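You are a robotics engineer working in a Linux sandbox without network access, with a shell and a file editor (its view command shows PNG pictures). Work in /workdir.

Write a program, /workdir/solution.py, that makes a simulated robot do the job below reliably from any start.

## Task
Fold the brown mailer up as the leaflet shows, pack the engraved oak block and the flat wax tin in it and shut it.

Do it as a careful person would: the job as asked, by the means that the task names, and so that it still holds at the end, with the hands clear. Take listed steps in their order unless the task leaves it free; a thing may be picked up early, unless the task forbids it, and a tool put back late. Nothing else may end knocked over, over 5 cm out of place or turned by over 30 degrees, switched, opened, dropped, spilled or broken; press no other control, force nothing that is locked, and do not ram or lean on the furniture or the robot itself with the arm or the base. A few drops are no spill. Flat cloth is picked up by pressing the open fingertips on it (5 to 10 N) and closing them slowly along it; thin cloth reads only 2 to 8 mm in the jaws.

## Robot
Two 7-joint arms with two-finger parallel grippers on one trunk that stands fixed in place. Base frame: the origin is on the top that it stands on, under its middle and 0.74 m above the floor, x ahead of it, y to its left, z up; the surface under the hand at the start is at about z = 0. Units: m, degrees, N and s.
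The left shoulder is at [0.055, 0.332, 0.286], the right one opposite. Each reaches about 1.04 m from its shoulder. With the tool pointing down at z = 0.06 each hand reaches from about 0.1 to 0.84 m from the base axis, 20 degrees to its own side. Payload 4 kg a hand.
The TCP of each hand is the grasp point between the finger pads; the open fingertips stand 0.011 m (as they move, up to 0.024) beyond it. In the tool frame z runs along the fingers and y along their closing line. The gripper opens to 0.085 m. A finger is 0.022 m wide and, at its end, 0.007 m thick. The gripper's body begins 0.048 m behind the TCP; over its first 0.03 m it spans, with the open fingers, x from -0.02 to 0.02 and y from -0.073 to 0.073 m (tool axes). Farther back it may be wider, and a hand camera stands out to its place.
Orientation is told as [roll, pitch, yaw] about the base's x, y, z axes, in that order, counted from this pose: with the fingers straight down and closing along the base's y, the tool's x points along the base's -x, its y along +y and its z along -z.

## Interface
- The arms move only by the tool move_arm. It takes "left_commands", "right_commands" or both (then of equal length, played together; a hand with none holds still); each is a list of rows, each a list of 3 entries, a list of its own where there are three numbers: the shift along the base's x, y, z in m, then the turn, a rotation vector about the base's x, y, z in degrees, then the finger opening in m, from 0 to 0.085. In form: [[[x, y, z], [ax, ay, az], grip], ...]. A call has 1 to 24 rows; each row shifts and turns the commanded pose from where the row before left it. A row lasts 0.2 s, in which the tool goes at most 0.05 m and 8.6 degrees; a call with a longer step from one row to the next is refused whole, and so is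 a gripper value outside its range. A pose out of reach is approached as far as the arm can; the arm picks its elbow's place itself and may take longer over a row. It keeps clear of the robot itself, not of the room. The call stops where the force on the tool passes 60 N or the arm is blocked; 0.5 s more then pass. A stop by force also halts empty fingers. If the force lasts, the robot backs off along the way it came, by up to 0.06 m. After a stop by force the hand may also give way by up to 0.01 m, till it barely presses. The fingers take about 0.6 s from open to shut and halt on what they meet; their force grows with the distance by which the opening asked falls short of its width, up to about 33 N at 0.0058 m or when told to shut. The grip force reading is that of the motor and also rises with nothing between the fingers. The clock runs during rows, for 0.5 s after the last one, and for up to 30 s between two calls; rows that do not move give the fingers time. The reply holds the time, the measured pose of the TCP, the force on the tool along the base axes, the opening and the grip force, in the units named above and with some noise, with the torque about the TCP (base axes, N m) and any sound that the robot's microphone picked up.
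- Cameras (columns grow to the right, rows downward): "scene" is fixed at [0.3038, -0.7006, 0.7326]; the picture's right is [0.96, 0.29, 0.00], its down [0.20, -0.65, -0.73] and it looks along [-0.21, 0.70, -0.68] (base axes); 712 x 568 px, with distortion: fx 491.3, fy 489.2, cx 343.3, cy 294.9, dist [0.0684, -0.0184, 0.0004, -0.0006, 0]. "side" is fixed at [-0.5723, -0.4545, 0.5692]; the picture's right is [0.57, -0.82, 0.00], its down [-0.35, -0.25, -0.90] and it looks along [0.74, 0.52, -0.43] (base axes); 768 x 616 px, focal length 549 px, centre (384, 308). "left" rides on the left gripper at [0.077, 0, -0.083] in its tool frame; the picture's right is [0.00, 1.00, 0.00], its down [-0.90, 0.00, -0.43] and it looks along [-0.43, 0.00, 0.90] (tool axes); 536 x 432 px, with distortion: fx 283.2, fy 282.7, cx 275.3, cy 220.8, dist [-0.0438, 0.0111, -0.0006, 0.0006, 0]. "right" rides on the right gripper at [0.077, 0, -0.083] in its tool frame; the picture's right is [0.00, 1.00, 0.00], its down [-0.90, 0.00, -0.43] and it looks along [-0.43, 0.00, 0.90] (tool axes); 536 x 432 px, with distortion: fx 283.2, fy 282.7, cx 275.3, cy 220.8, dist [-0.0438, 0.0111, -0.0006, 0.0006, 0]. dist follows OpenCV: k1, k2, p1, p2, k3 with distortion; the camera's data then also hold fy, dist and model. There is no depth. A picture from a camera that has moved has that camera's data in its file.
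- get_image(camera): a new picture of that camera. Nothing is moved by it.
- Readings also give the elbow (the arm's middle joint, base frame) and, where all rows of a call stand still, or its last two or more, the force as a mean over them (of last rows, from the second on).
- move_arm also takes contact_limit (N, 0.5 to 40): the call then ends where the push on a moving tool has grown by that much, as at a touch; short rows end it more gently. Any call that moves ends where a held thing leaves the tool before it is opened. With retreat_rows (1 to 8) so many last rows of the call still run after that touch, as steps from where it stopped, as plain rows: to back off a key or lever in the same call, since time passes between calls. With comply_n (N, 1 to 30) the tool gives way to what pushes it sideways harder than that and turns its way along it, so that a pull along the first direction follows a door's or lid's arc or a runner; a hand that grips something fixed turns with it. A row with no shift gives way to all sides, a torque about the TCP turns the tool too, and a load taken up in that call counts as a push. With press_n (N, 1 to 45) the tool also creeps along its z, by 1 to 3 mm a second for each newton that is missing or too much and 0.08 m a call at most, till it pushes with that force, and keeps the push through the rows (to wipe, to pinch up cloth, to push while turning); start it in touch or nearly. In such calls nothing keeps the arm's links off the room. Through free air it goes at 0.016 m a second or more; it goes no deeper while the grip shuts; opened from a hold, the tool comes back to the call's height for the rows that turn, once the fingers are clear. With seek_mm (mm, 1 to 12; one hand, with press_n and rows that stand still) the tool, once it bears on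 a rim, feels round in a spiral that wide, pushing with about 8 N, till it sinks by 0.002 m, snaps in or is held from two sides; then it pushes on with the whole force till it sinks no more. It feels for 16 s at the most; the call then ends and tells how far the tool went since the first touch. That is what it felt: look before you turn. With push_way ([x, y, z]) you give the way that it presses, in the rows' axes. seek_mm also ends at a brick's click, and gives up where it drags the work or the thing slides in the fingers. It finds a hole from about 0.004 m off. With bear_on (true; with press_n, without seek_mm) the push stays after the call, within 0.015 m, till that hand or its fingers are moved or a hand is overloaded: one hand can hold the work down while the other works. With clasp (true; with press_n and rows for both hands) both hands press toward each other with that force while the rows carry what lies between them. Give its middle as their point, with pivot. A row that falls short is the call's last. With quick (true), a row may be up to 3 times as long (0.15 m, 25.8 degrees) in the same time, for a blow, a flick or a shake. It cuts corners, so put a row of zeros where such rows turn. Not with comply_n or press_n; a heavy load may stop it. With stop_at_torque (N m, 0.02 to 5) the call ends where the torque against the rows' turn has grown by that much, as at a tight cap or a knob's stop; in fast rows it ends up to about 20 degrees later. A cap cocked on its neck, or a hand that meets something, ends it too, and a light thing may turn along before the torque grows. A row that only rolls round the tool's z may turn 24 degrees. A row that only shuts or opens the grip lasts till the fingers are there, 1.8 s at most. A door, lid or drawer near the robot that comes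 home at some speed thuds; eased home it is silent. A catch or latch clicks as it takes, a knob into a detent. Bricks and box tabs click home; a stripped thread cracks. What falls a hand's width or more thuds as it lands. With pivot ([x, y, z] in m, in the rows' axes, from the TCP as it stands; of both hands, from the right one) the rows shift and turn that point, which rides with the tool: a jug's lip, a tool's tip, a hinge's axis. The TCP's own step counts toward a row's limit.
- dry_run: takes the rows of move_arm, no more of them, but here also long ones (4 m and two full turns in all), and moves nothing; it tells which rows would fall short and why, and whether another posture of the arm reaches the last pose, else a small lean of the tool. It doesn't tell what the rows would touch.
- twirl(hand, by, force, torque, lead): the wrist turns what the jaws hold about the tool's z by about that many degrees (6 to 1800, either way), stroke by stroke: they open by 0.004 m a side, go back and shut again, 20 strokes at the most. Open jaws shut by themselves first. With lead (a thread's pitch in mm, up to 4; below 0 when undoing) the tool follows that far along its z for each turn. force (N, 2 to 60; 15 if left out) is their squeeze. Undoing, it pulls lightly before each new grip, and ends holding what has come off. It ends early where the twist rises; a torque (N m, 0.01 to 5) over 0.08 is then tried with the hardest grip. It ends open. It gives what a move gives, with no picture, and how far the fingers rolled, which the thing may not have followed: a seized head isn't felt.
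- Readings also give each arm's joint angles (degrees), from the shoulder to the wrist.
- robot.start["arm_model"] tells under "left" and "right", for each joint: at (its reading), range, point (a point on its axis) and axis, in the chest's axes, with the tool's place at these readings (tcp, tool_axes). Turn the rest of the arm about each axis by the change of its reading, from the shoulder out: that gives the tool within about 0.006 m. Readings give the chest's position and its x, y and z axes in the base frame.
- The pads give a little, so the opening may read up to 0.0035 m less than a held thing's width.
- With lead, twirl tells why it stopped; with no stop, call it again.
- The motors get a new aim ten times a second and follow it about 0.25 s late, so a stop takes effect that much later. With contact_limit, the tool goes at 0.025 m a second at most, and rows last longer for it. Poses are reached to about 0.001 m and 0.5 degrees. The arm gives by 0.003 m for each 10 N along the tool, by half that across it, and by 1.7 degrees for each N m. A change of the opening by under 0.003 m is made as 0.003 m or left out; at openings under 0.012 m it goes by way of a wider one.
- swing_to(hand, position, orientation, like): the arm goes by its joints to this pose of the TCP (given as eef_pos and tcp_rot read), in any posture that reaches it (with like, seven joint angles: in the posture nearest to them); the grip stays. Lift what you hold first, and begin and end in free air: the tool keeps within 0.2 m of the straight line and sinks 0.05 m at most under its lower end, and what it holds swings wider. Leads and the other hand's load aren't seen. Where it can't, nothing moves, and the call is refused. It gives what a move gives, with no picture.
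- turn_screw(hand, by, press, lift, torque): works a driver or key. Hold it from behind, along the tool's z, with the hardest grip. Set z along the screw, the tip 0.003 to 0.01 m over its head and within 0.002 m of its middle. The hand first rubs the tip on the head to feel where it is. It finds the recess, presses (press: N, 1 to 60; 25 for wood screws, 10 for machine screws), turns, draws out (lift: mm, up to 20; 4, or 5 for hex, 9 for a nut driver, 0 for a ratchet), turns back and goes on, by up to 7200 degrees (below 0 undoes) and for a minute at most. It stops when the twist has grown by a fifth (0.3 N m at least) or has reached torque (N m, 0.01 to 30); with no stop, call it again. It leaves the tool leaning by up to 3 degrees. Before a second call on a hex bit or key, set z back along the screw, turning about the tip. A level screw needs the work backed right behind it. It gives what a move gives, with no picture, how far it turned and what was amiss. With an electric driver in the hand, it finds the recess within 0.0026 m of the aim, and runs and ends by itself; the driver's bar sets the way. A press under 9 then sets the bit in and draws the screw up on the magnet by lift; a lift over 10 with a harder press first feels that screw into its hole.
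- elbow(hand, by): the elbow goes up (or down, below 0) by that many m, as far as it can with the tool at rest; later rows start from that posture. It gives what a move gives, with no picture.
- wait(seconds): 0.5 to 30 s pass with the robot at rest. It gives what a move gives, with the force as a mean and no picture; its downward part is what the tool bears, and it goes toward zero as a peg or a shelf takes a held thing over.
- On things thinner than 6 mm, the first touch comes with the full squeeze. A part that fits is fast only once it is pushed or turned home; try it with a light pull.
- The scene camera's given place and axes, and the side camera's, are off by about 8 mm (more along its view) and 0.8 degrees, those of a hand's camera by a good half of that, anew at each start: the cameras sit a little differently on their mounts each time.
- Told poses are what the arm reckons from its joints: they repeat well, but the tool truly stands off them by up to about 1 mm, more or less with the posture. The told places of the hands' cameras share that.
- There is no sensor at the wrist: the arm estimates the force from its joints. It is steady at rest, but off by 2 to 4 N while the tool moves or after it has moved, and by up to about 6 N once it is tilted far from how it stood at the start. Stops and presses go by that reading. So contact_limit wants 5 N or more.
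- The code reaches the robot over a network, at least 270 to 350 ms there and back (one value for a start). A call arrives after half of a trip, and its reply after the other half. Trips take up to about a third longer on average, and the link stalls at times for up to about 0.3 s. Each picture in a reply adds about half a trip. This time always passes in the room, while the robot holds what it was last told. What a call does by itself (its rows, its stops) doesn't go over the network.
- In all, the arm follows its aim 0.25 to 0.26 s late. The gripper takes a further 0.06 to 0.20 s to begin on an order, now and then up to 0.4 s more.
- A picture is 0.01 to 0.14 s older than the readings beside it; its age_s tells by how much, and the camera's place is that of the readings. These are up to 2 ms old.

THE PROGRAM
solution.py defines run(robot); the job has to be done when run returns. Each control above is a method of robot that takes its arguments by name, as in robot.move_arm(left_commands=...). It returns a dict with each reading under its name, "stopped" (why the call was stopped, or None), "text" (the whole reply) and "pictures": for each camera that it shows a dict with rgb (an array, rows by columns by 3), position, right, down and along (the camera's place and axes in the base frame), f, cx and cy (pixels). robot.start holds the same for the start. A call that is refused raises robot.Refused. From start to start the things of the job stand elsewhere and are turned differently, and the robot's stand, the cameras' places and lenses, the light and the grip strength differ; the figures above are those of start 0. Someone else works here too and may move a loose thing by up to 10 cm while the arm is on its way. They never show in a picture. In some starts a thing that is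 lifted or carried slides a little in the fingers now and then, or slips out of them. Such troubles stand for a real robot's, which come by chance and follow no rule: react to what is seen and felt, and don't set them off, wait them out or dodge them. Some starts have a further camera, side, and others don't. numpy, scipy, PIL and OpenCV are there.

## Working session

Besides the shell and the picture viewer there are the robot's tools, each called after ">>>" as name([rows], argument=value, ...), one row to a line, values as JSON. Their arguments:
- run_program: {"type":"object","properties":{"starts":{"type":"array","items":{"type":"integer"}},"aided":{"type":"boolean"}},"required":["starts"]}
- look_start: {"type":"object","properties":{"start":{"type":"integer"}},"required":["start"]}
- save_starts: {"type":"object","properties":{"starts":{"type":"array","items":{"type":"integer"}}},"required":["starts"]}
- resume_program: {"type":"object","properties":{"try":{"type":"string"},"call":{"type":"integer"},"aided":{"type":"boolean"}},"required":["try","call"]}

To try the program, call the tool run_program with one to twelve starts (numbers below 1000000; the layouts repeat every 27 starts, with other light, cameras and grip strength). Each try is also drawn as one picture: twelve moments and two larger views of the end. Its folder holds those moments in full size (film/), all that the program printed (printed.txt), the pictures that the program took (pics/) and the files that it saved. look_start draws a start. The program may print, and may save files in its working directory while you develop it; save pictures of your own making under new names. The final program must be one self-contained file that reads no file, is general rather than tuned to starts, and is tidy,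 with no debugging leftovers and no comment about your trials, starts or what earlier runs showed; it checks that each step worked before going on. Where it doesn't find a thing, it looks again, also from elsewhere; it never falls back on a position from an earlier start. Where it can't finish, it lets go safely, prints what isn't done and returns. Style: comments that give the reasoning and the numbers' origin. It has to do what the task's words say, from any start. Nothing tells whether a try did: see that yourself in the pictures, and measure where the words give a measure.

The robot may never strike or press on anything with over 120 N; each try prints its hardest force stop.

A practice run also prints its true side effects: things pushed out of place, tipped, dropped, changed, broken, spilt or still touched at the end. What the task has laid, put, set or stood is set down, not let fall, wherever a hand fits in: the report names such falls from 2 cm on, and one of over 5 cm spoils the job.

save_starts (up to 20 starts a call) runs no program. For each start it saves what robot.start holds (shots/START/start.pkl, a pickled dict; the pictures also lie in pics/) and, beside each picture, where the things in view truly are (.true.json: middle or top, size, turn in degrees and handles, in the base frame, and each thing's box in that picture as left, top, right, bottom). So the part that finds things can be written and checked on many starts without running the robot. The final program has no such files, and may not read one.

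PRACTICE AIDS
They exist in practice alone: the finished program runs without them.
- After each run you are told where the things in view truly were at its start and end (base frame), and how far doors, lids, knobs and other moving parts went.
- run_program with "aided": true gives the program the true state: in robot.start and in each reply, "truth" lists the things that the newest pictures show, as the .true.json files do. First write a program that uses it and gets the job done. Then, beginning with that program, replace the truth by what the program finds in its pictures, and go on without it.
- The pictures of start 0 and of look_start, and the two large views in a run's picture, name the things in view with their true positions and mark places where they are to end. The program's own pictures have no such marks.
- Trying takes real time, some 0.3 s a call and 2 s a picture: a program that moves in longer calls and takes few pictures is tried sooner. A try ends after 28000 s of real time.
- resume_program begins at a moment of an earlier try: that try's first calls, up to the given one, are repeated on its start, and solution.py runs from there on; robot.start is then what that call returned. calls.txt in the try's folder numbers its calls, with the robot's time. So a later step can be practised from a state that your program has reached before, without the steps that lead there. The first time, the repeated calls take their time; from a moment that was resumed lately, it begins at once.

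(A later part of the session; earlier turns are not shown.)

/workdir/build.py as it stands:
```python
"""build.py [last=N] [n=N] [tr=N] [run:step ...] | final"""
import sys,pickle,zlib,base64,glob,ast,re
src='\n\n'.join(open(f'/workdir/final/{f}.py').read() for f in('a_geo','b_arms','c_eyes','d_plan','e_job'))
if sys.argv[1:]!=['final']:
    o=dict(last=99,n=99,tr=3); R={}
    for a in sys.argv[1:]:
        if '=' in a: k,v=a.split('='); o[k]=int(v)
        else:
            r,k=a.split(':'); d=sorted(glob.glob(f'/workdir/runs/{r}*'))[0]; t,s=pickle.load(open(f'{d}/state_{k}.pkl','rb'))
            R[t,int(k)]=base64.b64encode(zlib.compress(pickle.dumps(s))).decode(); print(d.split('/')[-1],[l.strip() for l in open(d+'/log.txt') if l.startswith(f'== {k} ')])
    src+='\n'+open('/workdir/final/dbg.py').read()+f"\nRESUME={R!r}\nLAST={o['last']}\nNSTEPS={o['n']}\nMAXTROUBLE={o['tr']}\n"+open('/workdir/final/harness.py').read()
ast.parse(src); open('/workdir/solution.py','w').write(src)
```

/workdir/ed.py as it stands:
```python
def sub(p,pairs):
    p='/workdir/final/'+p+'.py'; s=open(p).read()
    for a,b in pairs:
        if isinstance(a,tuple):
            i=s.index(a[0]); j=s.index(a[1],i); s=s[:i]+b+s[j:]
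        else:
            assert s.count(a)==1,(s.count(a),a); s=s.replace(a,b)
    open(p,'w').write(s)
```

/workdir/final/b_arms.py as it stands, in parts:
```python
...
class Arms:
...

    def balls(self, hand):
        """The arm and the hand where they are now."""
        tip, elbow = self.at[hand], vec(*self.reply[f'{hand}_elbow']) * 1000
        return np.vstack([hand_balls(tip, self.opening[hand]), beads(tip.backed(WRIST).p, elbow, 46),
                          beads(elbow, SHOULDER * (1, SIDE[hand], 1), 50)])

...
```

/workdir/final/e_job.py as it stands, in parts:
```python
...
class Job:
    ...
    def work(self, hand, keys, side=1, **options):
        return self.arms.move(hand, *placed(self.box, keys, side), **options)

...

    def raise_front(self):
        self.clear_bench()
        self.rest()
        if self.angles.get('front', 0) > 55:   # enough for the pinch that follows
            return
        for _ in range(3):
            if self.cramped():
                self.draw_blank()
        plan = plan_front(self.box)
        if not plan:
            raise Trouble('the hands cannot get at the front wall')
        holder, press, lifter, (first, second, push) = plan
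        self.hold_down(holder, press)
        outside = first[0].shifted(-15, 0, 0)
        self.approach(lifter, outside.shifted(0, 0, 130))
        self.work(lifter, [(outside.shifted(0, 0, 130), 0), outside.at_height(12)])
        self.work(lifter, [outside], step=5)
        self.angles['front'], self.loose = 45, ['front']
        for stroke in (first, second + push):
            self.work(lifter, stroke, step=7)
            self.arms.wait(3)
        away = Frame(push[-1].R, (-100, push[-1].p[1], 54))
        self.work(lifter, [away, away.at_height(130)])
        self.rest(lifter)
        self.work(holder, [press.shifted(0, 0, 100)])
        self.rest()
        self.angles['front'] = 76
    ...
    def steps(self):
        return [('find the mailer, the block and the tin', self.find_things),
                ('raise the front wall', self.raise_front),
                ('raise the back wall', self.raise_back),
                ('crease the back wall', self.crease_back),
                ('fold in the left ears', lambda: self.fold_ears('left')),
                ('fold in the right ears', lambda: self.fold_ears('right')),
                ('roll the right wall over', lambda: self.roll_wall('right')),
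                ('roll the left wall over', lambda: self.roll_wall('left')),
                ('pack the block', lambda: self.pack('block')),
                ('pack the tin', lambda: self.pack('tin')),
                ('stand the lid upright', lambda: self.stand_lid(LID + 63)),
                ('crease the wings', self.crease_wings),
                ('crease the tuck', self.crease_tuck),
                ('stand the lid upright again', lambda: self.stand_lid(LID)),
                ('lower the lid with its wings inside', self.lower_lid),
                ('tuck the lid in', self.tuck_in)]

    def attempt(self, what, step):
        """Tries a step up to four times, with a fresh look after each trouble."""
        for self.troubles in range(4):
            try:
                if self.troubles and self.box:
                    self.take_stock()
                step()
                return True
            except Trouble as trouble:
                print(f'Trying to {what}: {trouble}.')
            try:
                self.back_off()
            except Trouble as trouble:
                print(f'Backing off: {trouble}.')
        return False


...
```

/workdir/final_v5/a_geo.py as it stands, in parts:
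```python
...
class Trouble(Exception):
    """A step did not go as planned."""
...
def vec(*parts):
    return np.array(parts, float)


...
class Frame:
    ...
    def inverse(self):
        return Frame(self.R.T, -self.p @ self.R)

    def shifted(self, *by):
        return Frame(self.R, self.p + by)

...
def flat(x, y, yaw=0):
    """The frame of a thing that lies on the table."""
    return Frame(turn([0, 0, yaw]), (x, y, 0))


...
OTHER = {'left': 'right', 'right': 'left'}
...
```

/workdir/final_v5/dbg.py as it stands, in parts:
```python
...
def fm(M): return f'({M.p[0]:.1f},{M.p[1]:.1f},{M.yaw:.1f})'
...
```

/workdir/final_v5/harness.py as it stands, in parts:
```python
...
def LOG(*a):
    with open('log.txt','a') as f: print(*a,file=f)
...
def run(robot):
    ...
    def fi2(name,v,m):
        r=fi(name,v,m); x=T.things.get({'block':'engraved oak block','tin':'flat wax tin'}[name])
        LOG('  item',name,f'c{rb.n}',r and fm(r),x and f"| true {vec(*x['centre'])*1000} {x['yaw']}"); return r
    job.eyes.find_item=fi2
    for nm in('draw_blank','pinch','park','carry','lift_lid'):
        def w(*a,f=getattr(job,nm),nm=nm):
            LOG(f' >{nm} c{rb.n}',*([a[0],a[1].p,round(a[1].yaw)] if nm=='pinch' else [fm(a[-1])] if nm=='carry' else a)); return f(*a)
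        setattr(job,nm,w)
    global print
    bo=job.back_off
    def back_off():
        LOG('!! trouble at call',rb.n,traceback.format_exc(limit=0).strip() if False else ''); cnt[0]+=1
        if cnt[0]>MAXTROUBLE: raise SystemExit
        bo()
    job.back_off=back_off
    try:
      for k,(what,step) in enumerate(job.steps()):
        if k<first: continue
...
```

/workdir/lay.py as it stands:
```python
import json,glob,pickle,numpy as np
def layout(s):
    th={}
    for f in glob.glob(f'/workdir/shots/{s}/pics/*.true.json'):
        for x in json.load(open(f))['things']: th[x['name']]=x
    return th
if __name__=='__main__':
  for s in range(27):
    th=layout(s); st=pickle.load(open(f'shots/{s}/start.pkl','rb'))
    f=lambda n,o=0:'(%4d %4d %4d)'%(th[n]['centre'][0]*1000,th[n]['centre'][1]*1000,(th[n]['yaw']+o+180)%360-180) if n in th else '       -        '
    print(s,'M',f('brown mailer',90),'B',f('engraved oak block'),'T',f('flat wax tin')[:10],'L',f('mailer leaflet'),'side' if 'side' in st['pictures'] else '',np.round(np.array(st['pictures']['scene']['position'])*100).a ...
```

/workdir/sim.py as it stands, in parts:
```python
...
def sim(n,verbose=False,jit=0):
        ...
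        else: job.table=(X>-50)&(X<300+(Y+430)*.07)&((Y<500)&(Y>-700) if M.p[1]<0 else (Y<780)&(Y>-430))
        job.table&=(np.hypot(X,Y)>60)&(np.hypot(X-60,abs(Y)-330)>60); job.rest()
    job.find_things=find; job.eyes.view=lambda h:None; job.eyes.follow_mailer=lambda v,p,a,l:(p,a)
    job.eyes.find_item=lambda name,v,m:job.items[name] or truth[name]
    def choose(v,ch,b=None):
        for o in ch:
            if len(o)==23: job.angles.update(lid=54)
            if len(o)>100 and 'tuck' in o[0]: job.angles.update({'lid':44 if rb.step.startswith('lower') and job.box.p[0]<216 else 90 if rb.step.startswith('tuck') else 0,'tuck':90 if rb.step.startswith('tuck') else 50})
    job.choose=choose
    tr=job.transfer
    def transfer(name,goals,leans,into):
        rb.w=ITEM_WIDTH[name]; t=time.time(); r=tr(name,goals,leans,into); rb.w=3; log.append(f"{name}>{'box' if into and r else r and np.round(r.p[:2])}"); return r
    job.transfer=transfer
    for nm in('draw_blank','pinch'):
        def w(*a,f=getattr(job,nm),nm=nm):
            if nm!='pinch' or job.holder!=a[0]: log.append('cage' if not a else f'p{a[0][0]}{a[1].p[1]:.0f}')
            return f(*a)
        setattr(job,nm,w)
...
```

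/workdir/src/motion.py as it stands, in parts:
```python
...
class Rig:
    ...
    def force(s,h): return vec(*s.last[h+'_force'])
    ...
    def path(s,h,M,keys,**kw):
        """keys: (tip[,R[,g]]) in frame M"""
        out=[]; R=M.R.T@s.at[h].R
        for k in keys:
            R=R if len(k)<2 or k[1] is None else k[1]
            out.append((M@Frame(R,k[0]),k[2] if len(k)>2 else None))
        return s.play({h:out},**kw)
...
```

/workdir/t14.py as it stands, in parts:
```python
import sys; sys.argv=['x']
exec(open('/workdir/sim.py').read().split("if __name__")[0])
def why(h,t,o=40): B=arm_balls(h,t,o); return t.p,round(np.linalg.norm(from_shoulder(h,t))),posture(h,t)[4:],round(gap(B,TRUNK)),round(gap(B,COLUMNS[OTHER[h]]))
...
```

View /workdir/runs/076_start10/film.png

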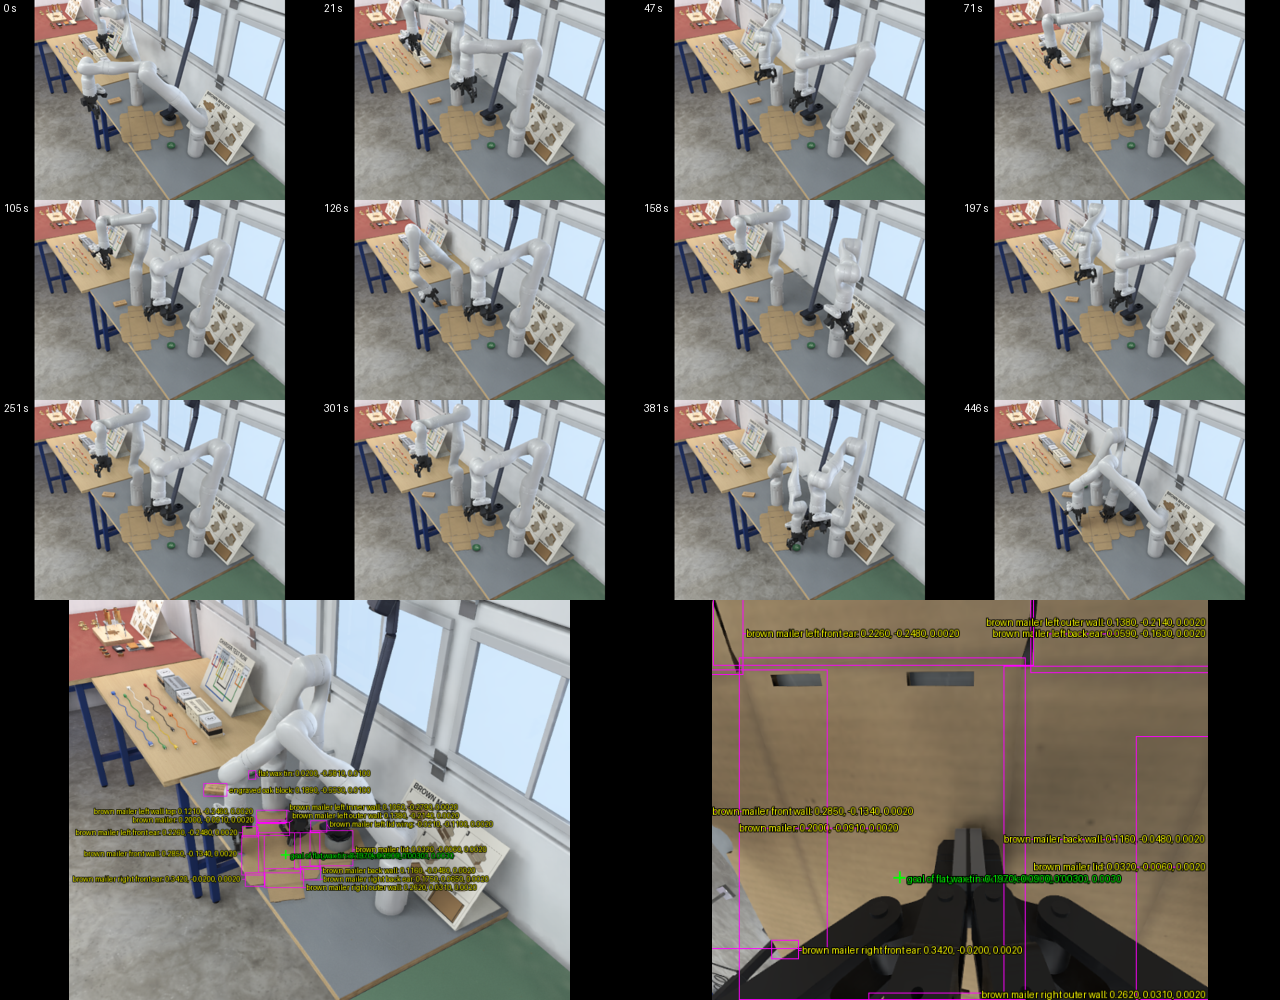

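```bash
cd /workdir; cat > /tmp/p3.py <<'E'
import sys; sys.path.insert(0,'/workdir')
from ed import sub
sub('b_arms',[("    def balls(self, hand):","""    def force(self, hand):
        return vec(*self.reply[f'{hand}_force'])

    def balls(self, hand):""")])
sub('e_job',[
("""        self.angles['front'], self.loose = 45, ['front']
""","""        self.feel_edge(lifter, first[0])
        self.angles['front'], self.loose = 45, ['front']
"""),
("    def raise_front(self):\n",'''    def feel_edge(self, hand, bite):
        """The pictures may be 5 mm off, and each mm of bite adds about 3 N. So the finger edges up to
        the card till it pushes with 15 N, and the mailer is taken to lie accordingly."""
        idle = self.arms.force(hand)
        for shift in range(-9, 8, 2):
            self.work(hand, [bite.shifted(shift, 0, 0)], step=5)
            if (idle - self.arms.force(hand)) @ self.box.R[:, 0] > 15:
                self.box = self.box @ flat(shift, 0)
                return
        raise Trouble('felt no edge')

    def raise_front(self):
'''),
("""                ('raise the front wall', self.raise_front),""","""                ('move the block and the tin out of the way', self.clear_bench),
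                ('raise the front wall', self.raise_front),"""),
("up to four times","up to six times"),("for self.troubles in range(4):","for self.troubles in range(6):"),
])
sub('harness',[("    global print\n","""    fe=job.feel_edge
    def fe2(h,b):
        w=job.work; F0=job.arms.force(h); B=job.box; out=[]
        def w2(*a,**k): r=w(*a,**k); out.append(np.round(B.R.T@(job.arms.force(h)-F0))[::2].tolist()); return r
        job.work=w2
        try: fe(h,b)
        finally: job.work=w; LOG('  feel',out,'holder',B.R.T@job.arms.force(OTHER[h]),T.M and fm(T.M.inverse()@job.box))
    job.feel_edge=fe2
    global print
""")])
E
python3 /tmp/p3.py; python3 - <<'E'
s=open('/workdir/sim.py').read()
s=s.replace("    job.choose=choose\n","    job.choose=choose; job.feel_edge=lambda *a:None\n")
open('/workdir/sim.py','w').write(s)
E
python3 sim.py 3 | cut -c1-200 | head -1; python3 build.py tr=8
```

```text
3 (196.0,-142.0,-161.0) block>[ 216. -552.] tin>[  20. -580.] pr25 pr-45 pl45 pr-45 block>box tin>box pr-55 pr-55 909 cpu4
```

>>> run_program(starts=[3,9,10,12,14,15], aided=true)

```text
start 3: the program ran to its end; ended at 460 s after 188 calls; force stops 0; side effects: none; picture: runs/077_start3/film.png
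truly, at the start (base frame, m): brown mailer middle [0.196, -0.142, 0.002], turned 109.0 degrees; engraved oak block middle [0.207, -0.478, 0.01], turned -158.0 degrees; brown mailer inside top [0.192, -0.143, 0.003], turned 109.0 degrees; flat wax tin middle [0.05, 0.234, 0.01], turned -102.0 degrees; brown mailer front wall middle [0.286, -0.111, 0.002], turned to 0.0 degrees (shut 90.0, open 0.0); brown mailer right front ear middle [0.244, 0.009, 0.002], turned to -0.0 degrees (shut 90.0, open 0.0); brown mailer left front ear middle [0.326, -0.233, 0.002], turned to -0.0 degrees (shut 90.0, open 0.0); brown mailer right outer wall middle [0.152, -0.012, 0.002], turned to 0.0 degrees (shut 90.0, open 0.0); brown mailer right wall top middle [0.14, 0.023, 0.002], turned to 0.0 degrees (shut 90.0, open 0.0); brown mailer left inner wall middle [0.263, -0.341, 0.002], turned to 0.0 degrees (shut 90.0, open 0.0); brown mailer right inner wall middle [0.129, 0.057, 0.002], turned to 0.0 degrees (shut 90.0, open 0.0); brown mailer left outer wall middle [0.24, -0.272, 0.002], turned to 0.0 degrees (shut 90.0, open 0.0); brown mailer left wall top middle [0.252, -0.307, 0.002], turned to 0.0 degrees (shut 90.0, open 0.0)
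truly, at the end (base frame, m): brown mailer middle [0.137, -0.169, 0.002], turned 111.0 degrees; engraved oak block middle [0.216, -0.551, 0.01], turned -135.0 degrees; brown mailer inside top [0.134, -0.171, 0.003], turned 111.0 degrees; flat wax tin middle [0.019, -0.59, 0.01], turned -117.0 degrees; brown mailer front wall middle [0.226, -0.136, 0.002], turned to -0.0 degrees (shut 90.0, open 0.0); brown mailer back wall middle [0.048, -0.203, 0.002], turned to 0.0 degrees (shut 90.0, open 0.0); brown mailer right front ear middle [0.18, -0.017, 0.002], turned to 0.0 degrees (shut 90.0, open 0.0); brown mailer right back ear middle [0.005, -0.083, 0.002], turned to 0.3 degrees (shut 90.0, open 0.0); brown mailer right outer wall middle [0.089, -0.041, 0.002], turned to 0.0 degrees (shut 90.0, open 0.0); brown mailer left front ear middle [0.27, -0.255, 0.002], turned to 0.0 degrees (shut 90.0, open 0.0); brown mailer lid middle [-0.039, -0.236, 0.002], turned to -0.0 degrees (shut 90.0, open 0.0); brown mailer right wall top middle [0.076, -0.007, 0.002], turned to -0.0 degrees (shut 90.0, open 0.0); brown mailer left back ear middle [0.095, -0.322, 0.002], turned to 0.0 degrees (shut 90.0, open 0.0); brown mailer right lid wing middle [-0.081, -0.127, 0.002], turned to 0.1 degrees (shut 90.0, open 0.0); brown mailer left outer wall middle [0.186, -0.297, 0.002], turned to 0.1 degrees (shut 90.0, open 0.0); brown mailer right inner wall middle [0.063, 0.027, 0.002], turned to 0.0 degrees (shut 90.0, open 0.0)
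truly, parts that move: brown mailer front wall turns from 90 (shut) to 0 (open) degrees: 0 at the start, 0 to 0.3 on the way, -0 at the end; brown mailer right front ear turns from 90 (shut) to 0 (open) degrees: -0 at the start, -0 to -0 on the way, 0 at the end; brown mailer left front ear turns from 90 (shut) to 0 (open) degrees: -0 at the start, -0 to -0 on the way, 0 at the end; brown mailer right outer wall turns from 90 (shut) to 0 (open) degrees: 0 at the start, 0 to 0.2 on the way, 0 at the end; brown mailer right wall top turns from 90 (shut) to 0 (open) degrees: 0 at the start, 0 to 0 on the way, -0 at the end; brown mailer left inner wall turns from 90 (shut) to 0 (open) degrees: 0 at the start, 0 to 0 on the way, -0 at the end; brown mailer right inner wall turns from 90 (shut) to 0 (open) degrees: 0 at the start, 0 to 0 on the way, 0 at the end; brown mailer left outer wall turns from 90 (shut) to 0 (open) degrees: 0 at the start, 0 to 0.5 on the way, 0.1 at the end
Trying to raise the front wall: felt no edge.
Backing off: out of reach.
Trying to raise the front wall: felt no edge.
Backing off: out of reach.
Trying to raise the front wall: felt no edge.
Backing off: out of reach.
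Trying to raise the front wall: felt no edge.
Backing off: out of reach.
Trying to raise the front wall: out of reach.
Backing off: out of reach.
Trying to raise the front wall: out of reach.
Backing off: out of reach.

start 9: the program ran to its end; ended at 1166 s after 433 calls; force stops 4, the hardest at 68 N; side effects: sample mailer front is still touched; picture: runs/077_start9/film.png
truly, at the start (base frame, m): brown mailer middle [0.169, 0.159, 0.002], turned -77.0 degrees; engraved oak block middle [0.145, 0.552, 0.01], turned 86.0 degrees; brown mailer inside top [0.173, 0.16, 0.003], turned -77.0 degrees; flat wax tin middle [0.121, -0.228, 0.01], turned 85.0 degrees; brown mailer right lid wing middle [0.38, 0.087, 0.002], turned to 0.0 degrees (shut 90.0, open 0.0); brown mailer right back ear middle [0.289, 0.056, 0.002], turned to 0.0 degrees (shut 90.0, open 0.0); brown mailer lid middle [0.353, 0.201, 0.002], turned to -0.0 degrees (shut 90.0, open 0.0); brown mailer back wall middle [0.262, 0.181, 0.002], turned to -0.0 degrees (shut 90.0, open 0.0); brown mailer right outer wall middle [0.2, 0.026, 0.002], turned to 0.0 degrees (shut 90.0, open 0.0); brown mailer right wall top middle [0.208, -0.01, 0.002], turned to 0.0 degrees (shut 90.0, open 0.0); brown mailer tuck flap middle [0.44, 0.221, 0.002], turned to -0.0 degrees (shut 90.0, open 0.0); brown mailer right inner wall middle [0.216, -0.046, 0.002], turned to 0.0 degrees (shut 90.0, open 0.0); mailer leaflet middle [0.441, -0.226, 0.133], turned -96.0 degrees; brown mailer left lid wing middle [0.327, 0.316, 0.002], turned to 0.0 degrees (shut 90.0, open 0.0); brown mailer right front ear middle [0.106, 0.014, 0.002], turned to -0.0 degrees (shut 90.0, open 0.0); brown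 mailer left back ear middle [0.232, 0.304, 0.002], turned to 0.0 degrees (shut 90.0, open 0.0)
truly, at the end (base frame, m): brown mailer middle [0.231, 0.067, 0.002], turned -91.0 degrees; engraved oak block middle [0.145, 0.552, 0.01], turned 86.0 degrees; brown mailer inside top [0.235, 0.067, 0.003], turned -91.0 degrees; flat wax tin middle [0.275, 0.484, 0.01], turned 79.0 degrees; brown mailer front wall middle [0.17, 0.068, 0.035], turned to 89.7 degrees (shut 90.0, open 0.0); brown mailer left front ear middle [0.198, 0.17, 0.034], turned to 84.2 degrees (shut 90.0, open 0.0); brown mailer left outer wall middle [0.233, 0.204, 0.002], turned to 0.0 degrees (shut 90.0, open 0.0); brown mailer left back ear middle [0.271, 0.17, 0.037], turned to 83.3 degrees (shut 90.0, open 0.0); brown mailer back wall middle [0.297, 0.066, 0.035], turned to 82.0 degrees (shut 90.0, open 0.0); brown mailer right inner wall middle [0.23, -0.051, 0.073], turned to 71.4 degrees (shut 90.0, open 0.0); brown mailer left wall top middle [0.233, 0.241, 0.002], turned to 0.0 degrees (shut 90.0, open 0.0); brown mailer right front ear middle [0.196, -0.034, 0.034], turned to 86.5 degrees (shut 90.0, open 0.0); brown mailer right wall top middle [0.23, -0.081, 0.056], turned to 34.1 degrees (shut 90.0, open 0.0); brown mailer right lid wing middle [0.347, -0.051, 0.108], turned to -0.0 degrees (shut 90.0, open 0.0); brown mailer right back ear middle [0.269, -0.038, 0.037], turned to 81.4 degrees (shut 90.0, open 0.0); brown mailer right outer wall middle [0.23, -0.059, 0.027], turned to 48.9 degrees (shut 90.0, open 0.0)
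truly, parts that move: brown mailer right lid wing turns from 90 (shut) to 0 (open) degrees: 0 at the start, 0 to 0 on the way, -0 at the end; brown mailer right back ear turns from 90 (shut) to 0 (open) degrees: 0 at the start, -77.9 to 142 on the way, 81.4 at the end; brown mailer lid turns from 90 (shut) to 0 (open) degrees: -0 at the start, -87.3 to 104.6 on the way, -40.9 at the end; brown mailer back wall turns from 90 (shut) to 0 (open) degrees: -0 at the start, -0.7 to 161.9 on the way, 82 at the end; brown mailer right outer wall turns from 90 (shut) to 0 (open) degrees: 0 at the start, -0.9 to 90.4 on the way, 48.9 at the end; brown mailer right wall top turns from 90 (shut) to 0 (open) degrees: 0 at the start, 0 to 62.7 on the way, 34.1 at the end; brown mailer tuck flap turns from 90 (shut) to 0 (open) degrees: -0 at the start, -0 to 21.1 on the way, 13.2 at the end; brown mailer right inner wall turns from 90 (shut) to 0 (open) degrees: 0 at the start, 0 to 121.3 on the way, 71.4 at the end
Trying to fold in the left ears: stopped in row 6 (left hand): the force on the tool passed its limit at 68 N (the readings are from after the stop); the commanded pose is now the measured one.
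Trying to fold in the left ears: stopped in row 6 (left hand): the force on the tool passed its limit at 67 N (the readings are from after the stop); the commanded pose is now the measured one.
Trying to fold in the left ears: stopped in row 6 (left hand): the force on the tool passed its limit at 66 N (the readings are from after the stop); the commanded pose is now the measured one.
Trying to fold in the left ears: stopped in row 6 (left hand): the force on the tool passed its limit at 65 N (the readings are from after the stop); the commanded pose is now the measured one.
Trying to roll the right wall over: its tabs did not click home.
Trying to roll the right wall over: the mailer is not to be made out in the pictures.
Trying to roll the right wall over: the mailer is not to be made out in the pictures.
Trying to roll the right wall over: the mailer is not to be made out in the pictures.
Trying to roll the right wall over: the mailer is not to be made out in the pictures.

start 10: the program ran to its end; ended at 1306 s after 462 calls; force stops 0; side effects: none; picture: runs/077_start10/film.png
truly, at the start (base frame, m): brown mailer middle [0.205, -0.094, 0.002], turned 63.0 degrees; engraved oak block middle [0.194, -0.449, 0.01], turned -10.0 degrees; brown mailer inside top [0.201, -0.092, 0.003], turned 63.0 degrees; flat wax tin middle [0.151, 0.205, 0.01], turned -43.0 degrees; brown mailer right front ear middle [0.346, -0.023, 0.002], turned to -0.0 degrees (shut 90.0, open 0.0); brown mailer front wall middle [0.289, -0.137, 0.002], turned to 0.0 degrees (shut 90.0, open 0.0); brown mailer right inner wall middle [0.3, 0.093, 0.002], turned to 0.0 degrees (shut 90.0, open 0.0); brown mailer right wall top middle [0.283, 0.061, 0.002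], turned to 0.0 degrees (shut 90.0, open 0.0); brown mailer right outer wall middle [0.267, 0.028, 0.002], turned to 0.0 degrees (shut 90.0, open 0.0)
truly, at the end (base frame, m): brown mailer middle [0.203, 0.019, 0.002], turned -91.0 degrees; engraved oak block middle [0.211, -0.008, 0.013], turned 180.0 degrees; brown mailer inside top [0.207, 0.019, 0.003], turned -91.0 degrees; flat wax tin middle [0.194, 0.058, 0.013], turned -175.0 degrees; brown mailer left wall top middle [0.204, 0.119, 0.069], turned to 83.5 degrees (shut 90.0, open 0.0); brown mailer right wall top middle [0.202, -0.081, 0.069], turned to 79.0 degrees (shut 90.0, open 0.0); brown mailer left back ear middle [0.237, 0.119, 0.033], turned to 89.6 degrees (shut 90.0, open 0.0); brown mailer left lid wing middle [0.204, 0.111, 0.043], turned to 89.1 degrees (shut 90.0, open 0.0); brown mailer left outer wall middle [0.204, 0.122, 0.035], turned to 89.6 degrees (shut 90.0, open 0.0); brown mailer left inner wall middle [0.204, 0.115, 0.036], turned to 95.8 degrees (shut 90.0, open 0.0); brown mailer right back ear middle [0.235, -0.082, 0.033], turned to 89.6 degrees (shut 90.0, open 0.0); brown mailer left front ear middle [0.17, 0.119, 0.034], turned to 89.5 degrees (shut 90.0, open 0.0); brown mailer right lid wing middle [0.202, -0.073, 0.043], turned to 89.1 degrees (shut 90.0, open 0.0); brown mailer right outer wall middle [0.202, -0.085, 0.035], turned to 89.7 degrees (shut 90.0, open 0.0); brown mailer right inner wall middle [0.202, -0.078, 0.037], turned to 100.2 degrees (shut 90.0, open 0.0); brown mailer lid middle [0.203, 0.019, 0.068], turned to 89.8 degrees (shut 90.0, open 0.0)
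truly, parts that move: brown mailer right front ear turns from 90 (shut) to 0 (open) degrees: -0 at the start, -0.1 to 146.8 on the way, 89.6 at the end; brown mailer front wall turns from 90 (shut) to 0 (open) degrees: 0 at the start, 0 to 133.3 on the way, 89.3 at the end; brown mailer right inner wall turns from 90 (shut) to 0 (open) degrees: 0 at the start, 0 to 110.9 on the way, 100.2 at the end; brown mailer right wall top turns from 90 (shut) to 0 (open) degrees: 0 at the start, 0 to 80.9 on the way, 79 at the end; brown mailer right outer wall turns from 90 (shut) to 0 (open) degrees: 0 at the start, 0 to 90 on the way, 89.7 at the end; brown mailer right back ear turns from 90 (shut) to 0 (open) degrees: 0 at the start, -76.8 to 144 on the way, 89.6 at the end; brown mailer left front ear turns from 90 (shut) to 0 (open) degrees: -0 at the start, -0.2 to 144.2 on the way, 89.5 at the end; brown mailer right lid wing turns from 90 (shut) to 0 (open) degrees: 0 at the start, 0 to 103.9 on the way, 89.1 at the end
Trying to crease the back wall: the mailer has moved.
DONE

start 12: the program ran to its end; ended at 1404 s after 506 calls; force stops 0; side effects: none; picture: runs/077_start12/film.png
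truly, at the start (base frame, m): brown mailer middle [0.195, 0.127, 0.002], turned -113.0 degrees; engraved oak block middle [0.276, 0.426, 0.01], turned 70.0 degrees; brown mailer inside top [0.198, 0.125, 0.003], turned -113.0 degrees; flat wax tin middle [0.243, -0.129, 0.01], turned -27.0 degrees; brown mailer lid middle [0.368, 0.052, 0.002], turned to -0.0 degrees (shut 90.0, open 0.0); brown mailer tuck flap middle [0.45, 0.017, 0.002], turned to -0.0 degrees (shut 90.0, open 0.0); brown mailer right lid wing middle [0.322, -0.055, 0.002], turned to 0.0 degrees (shut 90.0, open 0.0); brown mailer back wall middle [0.282, 0.089, 0.002], turned to -0.0 degrees (shut 90.0, open 0.0); brown mailer left lid wing middle [0.414, 0.16, 0.002], turned to 0.0 degrees (shut 90.0, open 0.0); brown mailer right back ear middle [0.23, -0.027, 0.002], turned to 0.0 degrees (shut 90.0, open 0.0); brown mailer left back ear middle [0.331, 0.207, 0.002], turned to 0.0 degrees (shut 90.0, open 0.0); brown mailer right outer wall middle [0.141, 0.001, 0.002], turned to 0.0 degrees (shut 90.0, open 0.0); brown mailer right wall top middle [0.126, -0.033, 0.002], turned to 0.0 degrees (shut 90.0, open 0.0); brown mailer left outer wall middle [0.249, 0.253, 0.002], turned to 0.0 degrees (shut 90.0, open 0.0); brown mailer right inner wall middle [0.112, -0.066, 0.002], turned to 0.0 degrees (shut 90.0, open 0.0); mailer leaflet middle [0.441, -0.326, 0.133], turned -96.0 degrees
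truly, at the end (base frame, m): brown mailer middle [0.213, 0.02, 0.002], turned -90.0 degrees; engraved oak block middle [0.22, -0.008, 0.013], turned -180.0 degrees; brown mailer inside top [0.217, 0.02, 0.003], turned -90.0 degrees; mailer leaflet middle [0.441, -0.326, 0.133], turned -96.0 degrees; brown mailer left wall top middle [0.213, 0.121, 0.069], turned to 80.9 degrees (shut 90.0, open 0.0); brown mailer right wall top middle [0.214, -0.08, 0.069], turned to 79.5 degrees (shut 90.0, open 0.0); brown mailer left back ear middle [0.246, 0.121, 0.033], turned to 89.6 degrees (shut 90.0, open 0.0); brown mailer left lid wing middle [0.213, 0.113, 0.043], turned to 89.1 degrees (shut 90.0, open 0.0); brown mailer left outer wall middle [0.213, 0.124, 0.035], turned to 89.7 degrees (shut 90.0, open 0.0); brown mailer left inner wall middle [0.213, 0.117, 0.037], turned to 98.4 degrees (shut 90.0, open 0.0); brown mailer left front ear middle [0.179, 0.12, 0.034], turned to 89.6 degrees (shut 90.0, open 0.0); brown mailer right back ear middle [0.247, -0.08, 0.033], turned to 89.6 degrees (shut 90.0, open 0.0); brown mailer right lid wing middle [0.214, -0.072, 0.043], turned to 89.1 degrees (shut 90.0, open 0.0); brown mailer right outer wall middle [0.214, -0.083, 0.035], turned to 89.7 degrees (shut 90.0, open 0.0); brown mailer right inner wall middle [0.214, -0.076, 0.037], turned to 99.8 degrees (shut 90.0, open 0.0); brown mailer lid middle [0.214, 0.02, 0.068], turned to 89.5 degrees (shut 90.0, open 0.0)
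truly, parts that move: brown mailer lid turns from 90 (shut) to 0 (open) degrees: -0 at the start, -87.8 to 104.8 on the way, 89.5 at the end; brown mailer tuck flap turns from 90 (shut) to 0 (open) degrees: -0 at the start, -0 to 112.2 on the way, 90.2 at the end; brown mailer right lid wing turns from 90 (shut) to 0 (open) degrees: 0 at the start, -0.3 to 105.2 on the way, 89.1 at the end; brown mailer back wall turns from 90 (shut) to 0 (open) degrees: -0 at the start, -0.8 to 161.9 on the way, 91 at the end; brown mailer left lid wing turns from 90 (shut) to 0 (open) degrees: 0 at the start, -1.2 to 104.1 on the way, 89.1 at the end; brown mailer right back ear turns from 90 (shut) to 0 (open) degrees: 0 at the start, -77.2 to 143.9 on the way, 89.6 at the end; brown mailer left back ear turns from 90 (shut) to 0 (open) degrees: 0 at the start, -77.2 to 144.4 on the way, 89.6 at the end; brown mailer right outer wall turns from 90 (shut) to 0 (open) degrees: 0 at the start, -0.2 to 90 on the way, 89.7 at the end
Trying to pack the tin: the tin is not in the fingers.
DONE

start 14: the program ran to its end; ended at 577 s after 219 calls; force stops 0; side effects: none; picture: runs/077_start14/film.png
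truly, at the start (base frame, m): brown mailer middle [0.142, 0.146, 0.002], turned 73.0 degrees; engraved oak block middle [0.201, -0.122, 0.01], turned 110.0 degrees; brown mailer inside top [0.138, 0.147, 0.003], turned 73.0 degrees; flat wax tin middle [0.051, 0.61, 0.01], turned -121.0 degrees; brown mailer front wall middle [0.233, 0.118, 0.002], turned to 0.0 degrees (shut 90.0, open 0.0); brown mailer left front ear middle [0.194, -0.003, 0.002], turned to -0.0 degrees (shut 90.0, open 0.0); brown mailer right inner wall middle [0.204, 0.347, 0.002], turned to 0.0 degrees (shut 90.0, open 0.0); brown mailer right front ear middle [0.269, 0.24, 0.002], turned to -0.0 degrees (shut 90.0, open 0.0); brown mailer right wall top middle [0.194, 0.312, 0.002], turned to 0.0 degrees (shut 90.0, open 0.0); brown mailer left outer wall middle [0.102, 0.015, 0.002], turned to 0.0 degrees (shut 90.0, open 0.0); brown mailer left wall top middle [0.091, -0.02, 0.002], turned to 0.0 degrees (shut 90.0, open 0.0); brown mailer right outer wall middle [0.183, 0.277, 0.002], turned to 0.0 degrees (shut 90.0, open 0.0); brown mailer left inner wall middle [0.08, -0.055, 0.002], turned to 0.0 degrees (shut 90.0, open 0.0)
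truly, at the end (base frame, m): brown mailer middle [0.118, 0.16, 0.002], turned 67.0 degrees; engraved oak block middle [0.272, 0.485, 0.01], turned 90.0 degrees; brown mailer inside top [0.114, 0.161, 0.003], turned 67.0 degrees; flat wax tin middle [0.051, 0.61, 0.01], turned -121.0 degrees; brown mailer right inner wall middle [0.199, 0.354, 0.002], turned to -0.1 degrees (shut 90.0, open 0.0); brown mailer right wall top middle [0.185, 0.32, 0.002], turned to -0.2 degrees (shut 90.0, open 0.0); brown mailer right front ear middle [0.253, 0.242, 0.002], turned to 0.2 degrees (shut 90.0, open 0.0); brown mailer right outer wall middle [0.17, 0.286, 0.002], turned to 0.1 degrees (shut 90.0, open 0.0); brown mailer right back ear middle [0.08, 0.314, 0.002], turned to 0.0 degrees (shut 90.0, open 0.0)
truly, parts that move: brown mailer front wall turns from 90 (shut) to 0 (open) degrees: 0 at the start, 0 to 0.1 on the way, -0 at the end; brown mailer left front ear turns from 90 (shut) to 0 (open) degrees: -0 at the start, -0 to 0.3 on the way, 0.1 at the end; brown mailer right inner wall turns from 90 (shut) to 0 (open) degrees: 0 at the start, -0.1 to 0 on the way, -0.1 at the end; brown mailer right front ear turns from 90 (shut) to 0 (open) degrees: -0 at the start, -0 to 0.3 on the way, 0.2 at the end; brown mailer right wall top turns from 90 (shut) to 0 (open) degrees: 0 at the start, -0.2 to 0 on the way, -0.2 at the end; brown mailer left outer wall turns from 90 (shut) to 0 (open) degrees: 0 at the start, 0 to 0.5 on the way, 0.1 at the end; brown mailer left wall top turns from 90 (shut) to 0 (open) degrees: 0 at the start, -0.1 to 0 on the way, -0.1 at the end; brown mailer right outer wall turns from 90 (shut) to 0 (open) degrees: 0 at the start, 0 to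 0.4 on the way, 0.1 at the end
Trying to raise the front wall: felt no edge.
Trying to raise the front wall: felt no edge.
Trying to raise the front wall: felt no edge.
Trying to raise the front wall: felt no edge.
Trying to raise the front wall: felt no edge.
Trying to raise the front wall: felt no edge.

start 15: the program ran to its end; ended at 1033 s after 379 calls; force stops 0; side effects: none; picture: runs/077_start15/film.png
truly, at the start (base frame, m): brown mailer middle [0.207, -0.083, 0.002], turned 102.0 degrees; engraved oak block middle [0.185, -0.56, 0.01], turned -154.0 degrees; brown mailer inside top [0.204, -0.084, 0.003], turned 102.0 degrees; flat wax tin middle [0.036, 0.155, 0.01], turned 46.0 degrees; brown mailer front wall middle [0.3, -0.064, 0.002], turned to 0.0 degrees (shut 90.0, open 0.0); brown mailer right front ear middle [0.273, 0.06, 0.002], turned to -0.0 degrees (shut 90.0, open 0.0); brown mailer left front ear middle [0.325, -0.189, 0.002], turned to -0.0 degrees (shut 90.0, open 0.0); brown mailer right outer wall middle [0.18, 0.051, 0.002], turned to 0.0 degrees (shut 90.0, open 0.0); brown mailer left outer wall middle [0.235, -0.218, 0.002], turned to 0.0 degrees (shut 90.0, open 0.0); brown mailer right wall top middle [0.172, 0.087, 0.002], turned to 0.0 degrees (shut 90.0, open 0.0); brown mailer left wall top middle [0.243, -0.254, 0.002], turned to 0.0 degrees (shut 90.0, open 0.0); brown mailer right inner wall middle [0.165, 0.122, 0.002], turned to 0.0 degrees (shut 90.0, open 0.0); brown mailer back wall middle [0.114, -0.103, 0.002], turned to -0.0 degrees (shut 90.0, open 0.0); brown mailer left inner wall middle [0.25, -0.289, 0.002], turned to 0.0 degrees (shut 90.0, open 0.0); brown mailer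 right back ear middle [0.09, 0.022, 0.002], turned to 0.0 degrees (shut 90.0, open 0.0); brown mailer left back ear middle [0.142, -0.227, 0.002], turned to 0.0 degrees (shut 90.0, open 0.0)
truly, at the end (base frame, m): brown mailer middle [0.233, 0.068, 0.002], turned -90.0 degrees; engraved oak block middle [0.185, -0.56, 0.01], turned -154.0 degrees; brown mailer inside top [0.237, 0.068, 0.003], turned -90.0 degrees; flat wax tin middle [0.021, -0.58, 0.01], turned 47.0 degrees; brown mailer left lid wing middle [0.349, 0.184, 0.108], turned to 0.2 degrees (shut 90.0, open 0.0); brown mailer tuck flap middle [0.41, 0.067, 0.172], turned to 14.8 degrees (shut 90.0, open 0.0); brown mailer right lid wing middle [0.348, -0.05, 0.108], turned to 0.0 degrees (shut 90.0, open 0.0); brown mailer lid middle [0.348, 0.067, 0.107], turned to -41.3 degrees (shut 90.0, open 0.0); brown mailer left back ear middle [0.271, 0.17, 0.037], turned to 84.6 degrees (shut 90.0, open 0.0); brown mailer right wall top middle [0.232, -0.08, 0.055], turned to 43.3 degrees (shut 90.0, open 0.0); brown mailer right inner wall middle [0.232, -0.05, 0.071], turned to 65.5 degrees (shut 90.0, open 0.0); brown mailer left inner wall middle [0.233, 0.278, 0.002], turned to -0.0 degrees (shut 90.0, open 0.0); brown mailer left front ear middle [0.19, 0.17, 0.04], turned to 84.5 degrees (shut 90.0, open 0.0); brown mailer left wall top middle [0.233, 0.242, 0.002], turned to 0.0 degrees (shut 90.0, open 0.0); brown mailer left outer wall middle [0.233, 0.205, 0.002], turned to 0.1 degrees (shut 90.0, open 0.0); brown mailer right back ear middle [0.271, -0.037, 0.037], turned to 80.8 degrees (shut 90.0, open 0.0)
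truly, parts that move: brown mailer front wall turns from 90 (shut) to 0 (open) degrees: 0 at the start, 0 to 132.6 on the way, 75.5 at the end; brown mailer right front ear turns from 90 (shut) to 0 (open) degrees: -0 at the start, -0 to 144 on the way, 83.3 at the end; brown mailer left front ear turns from 90 (shut) to 0 (open) degrees: -0 at the start, -0.1 to 146.6 on the way, 84.5 at the end; brown mailer right outer wall turns from 90 (shut) to 0 (open) degrees: 0 at the start, -1.2 to 90 on the way, 47.8 at the end; brown mailer left outer wall turns from 90 (shut) to 0 (open) degrees: 0 at the start, 0 to 0.8 on the way, 0.1 at the end; brown mailer right wall top turns from 90 (shut) to 0 (open) degrees: 0 at the start, 0 to 82.6 on the way, 43.3 at the end; brown mailer left wall top turns from 90 (shut) to 0 (open) degrees: 0 at the start, -0.1 to 0.1 on the way, 0 at the end; brown mailer right inner wall turns from 90 (shut) to 0 (open) degrees: 0 at the start, 0 to 111.2 on the way, 65.5 at the end
Trying to crease the back wall: the back wall was not folded all the way.
Trying to roll the right wall over: its tabs did not click home.
Trying to roll the right wall over: the mailer is not to be made out in the pictures.
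Trying to roll the right wall over: the mailer is not to be made out in the pictures.
Trying to roll the right wall over: the mailer is not to be made out in the pictures.
Trying to roll the right wall over: the mailer is not to be made out in the pictures.
Trying to roll the right wall over: the mailer is not to be made out in the pictures.
```

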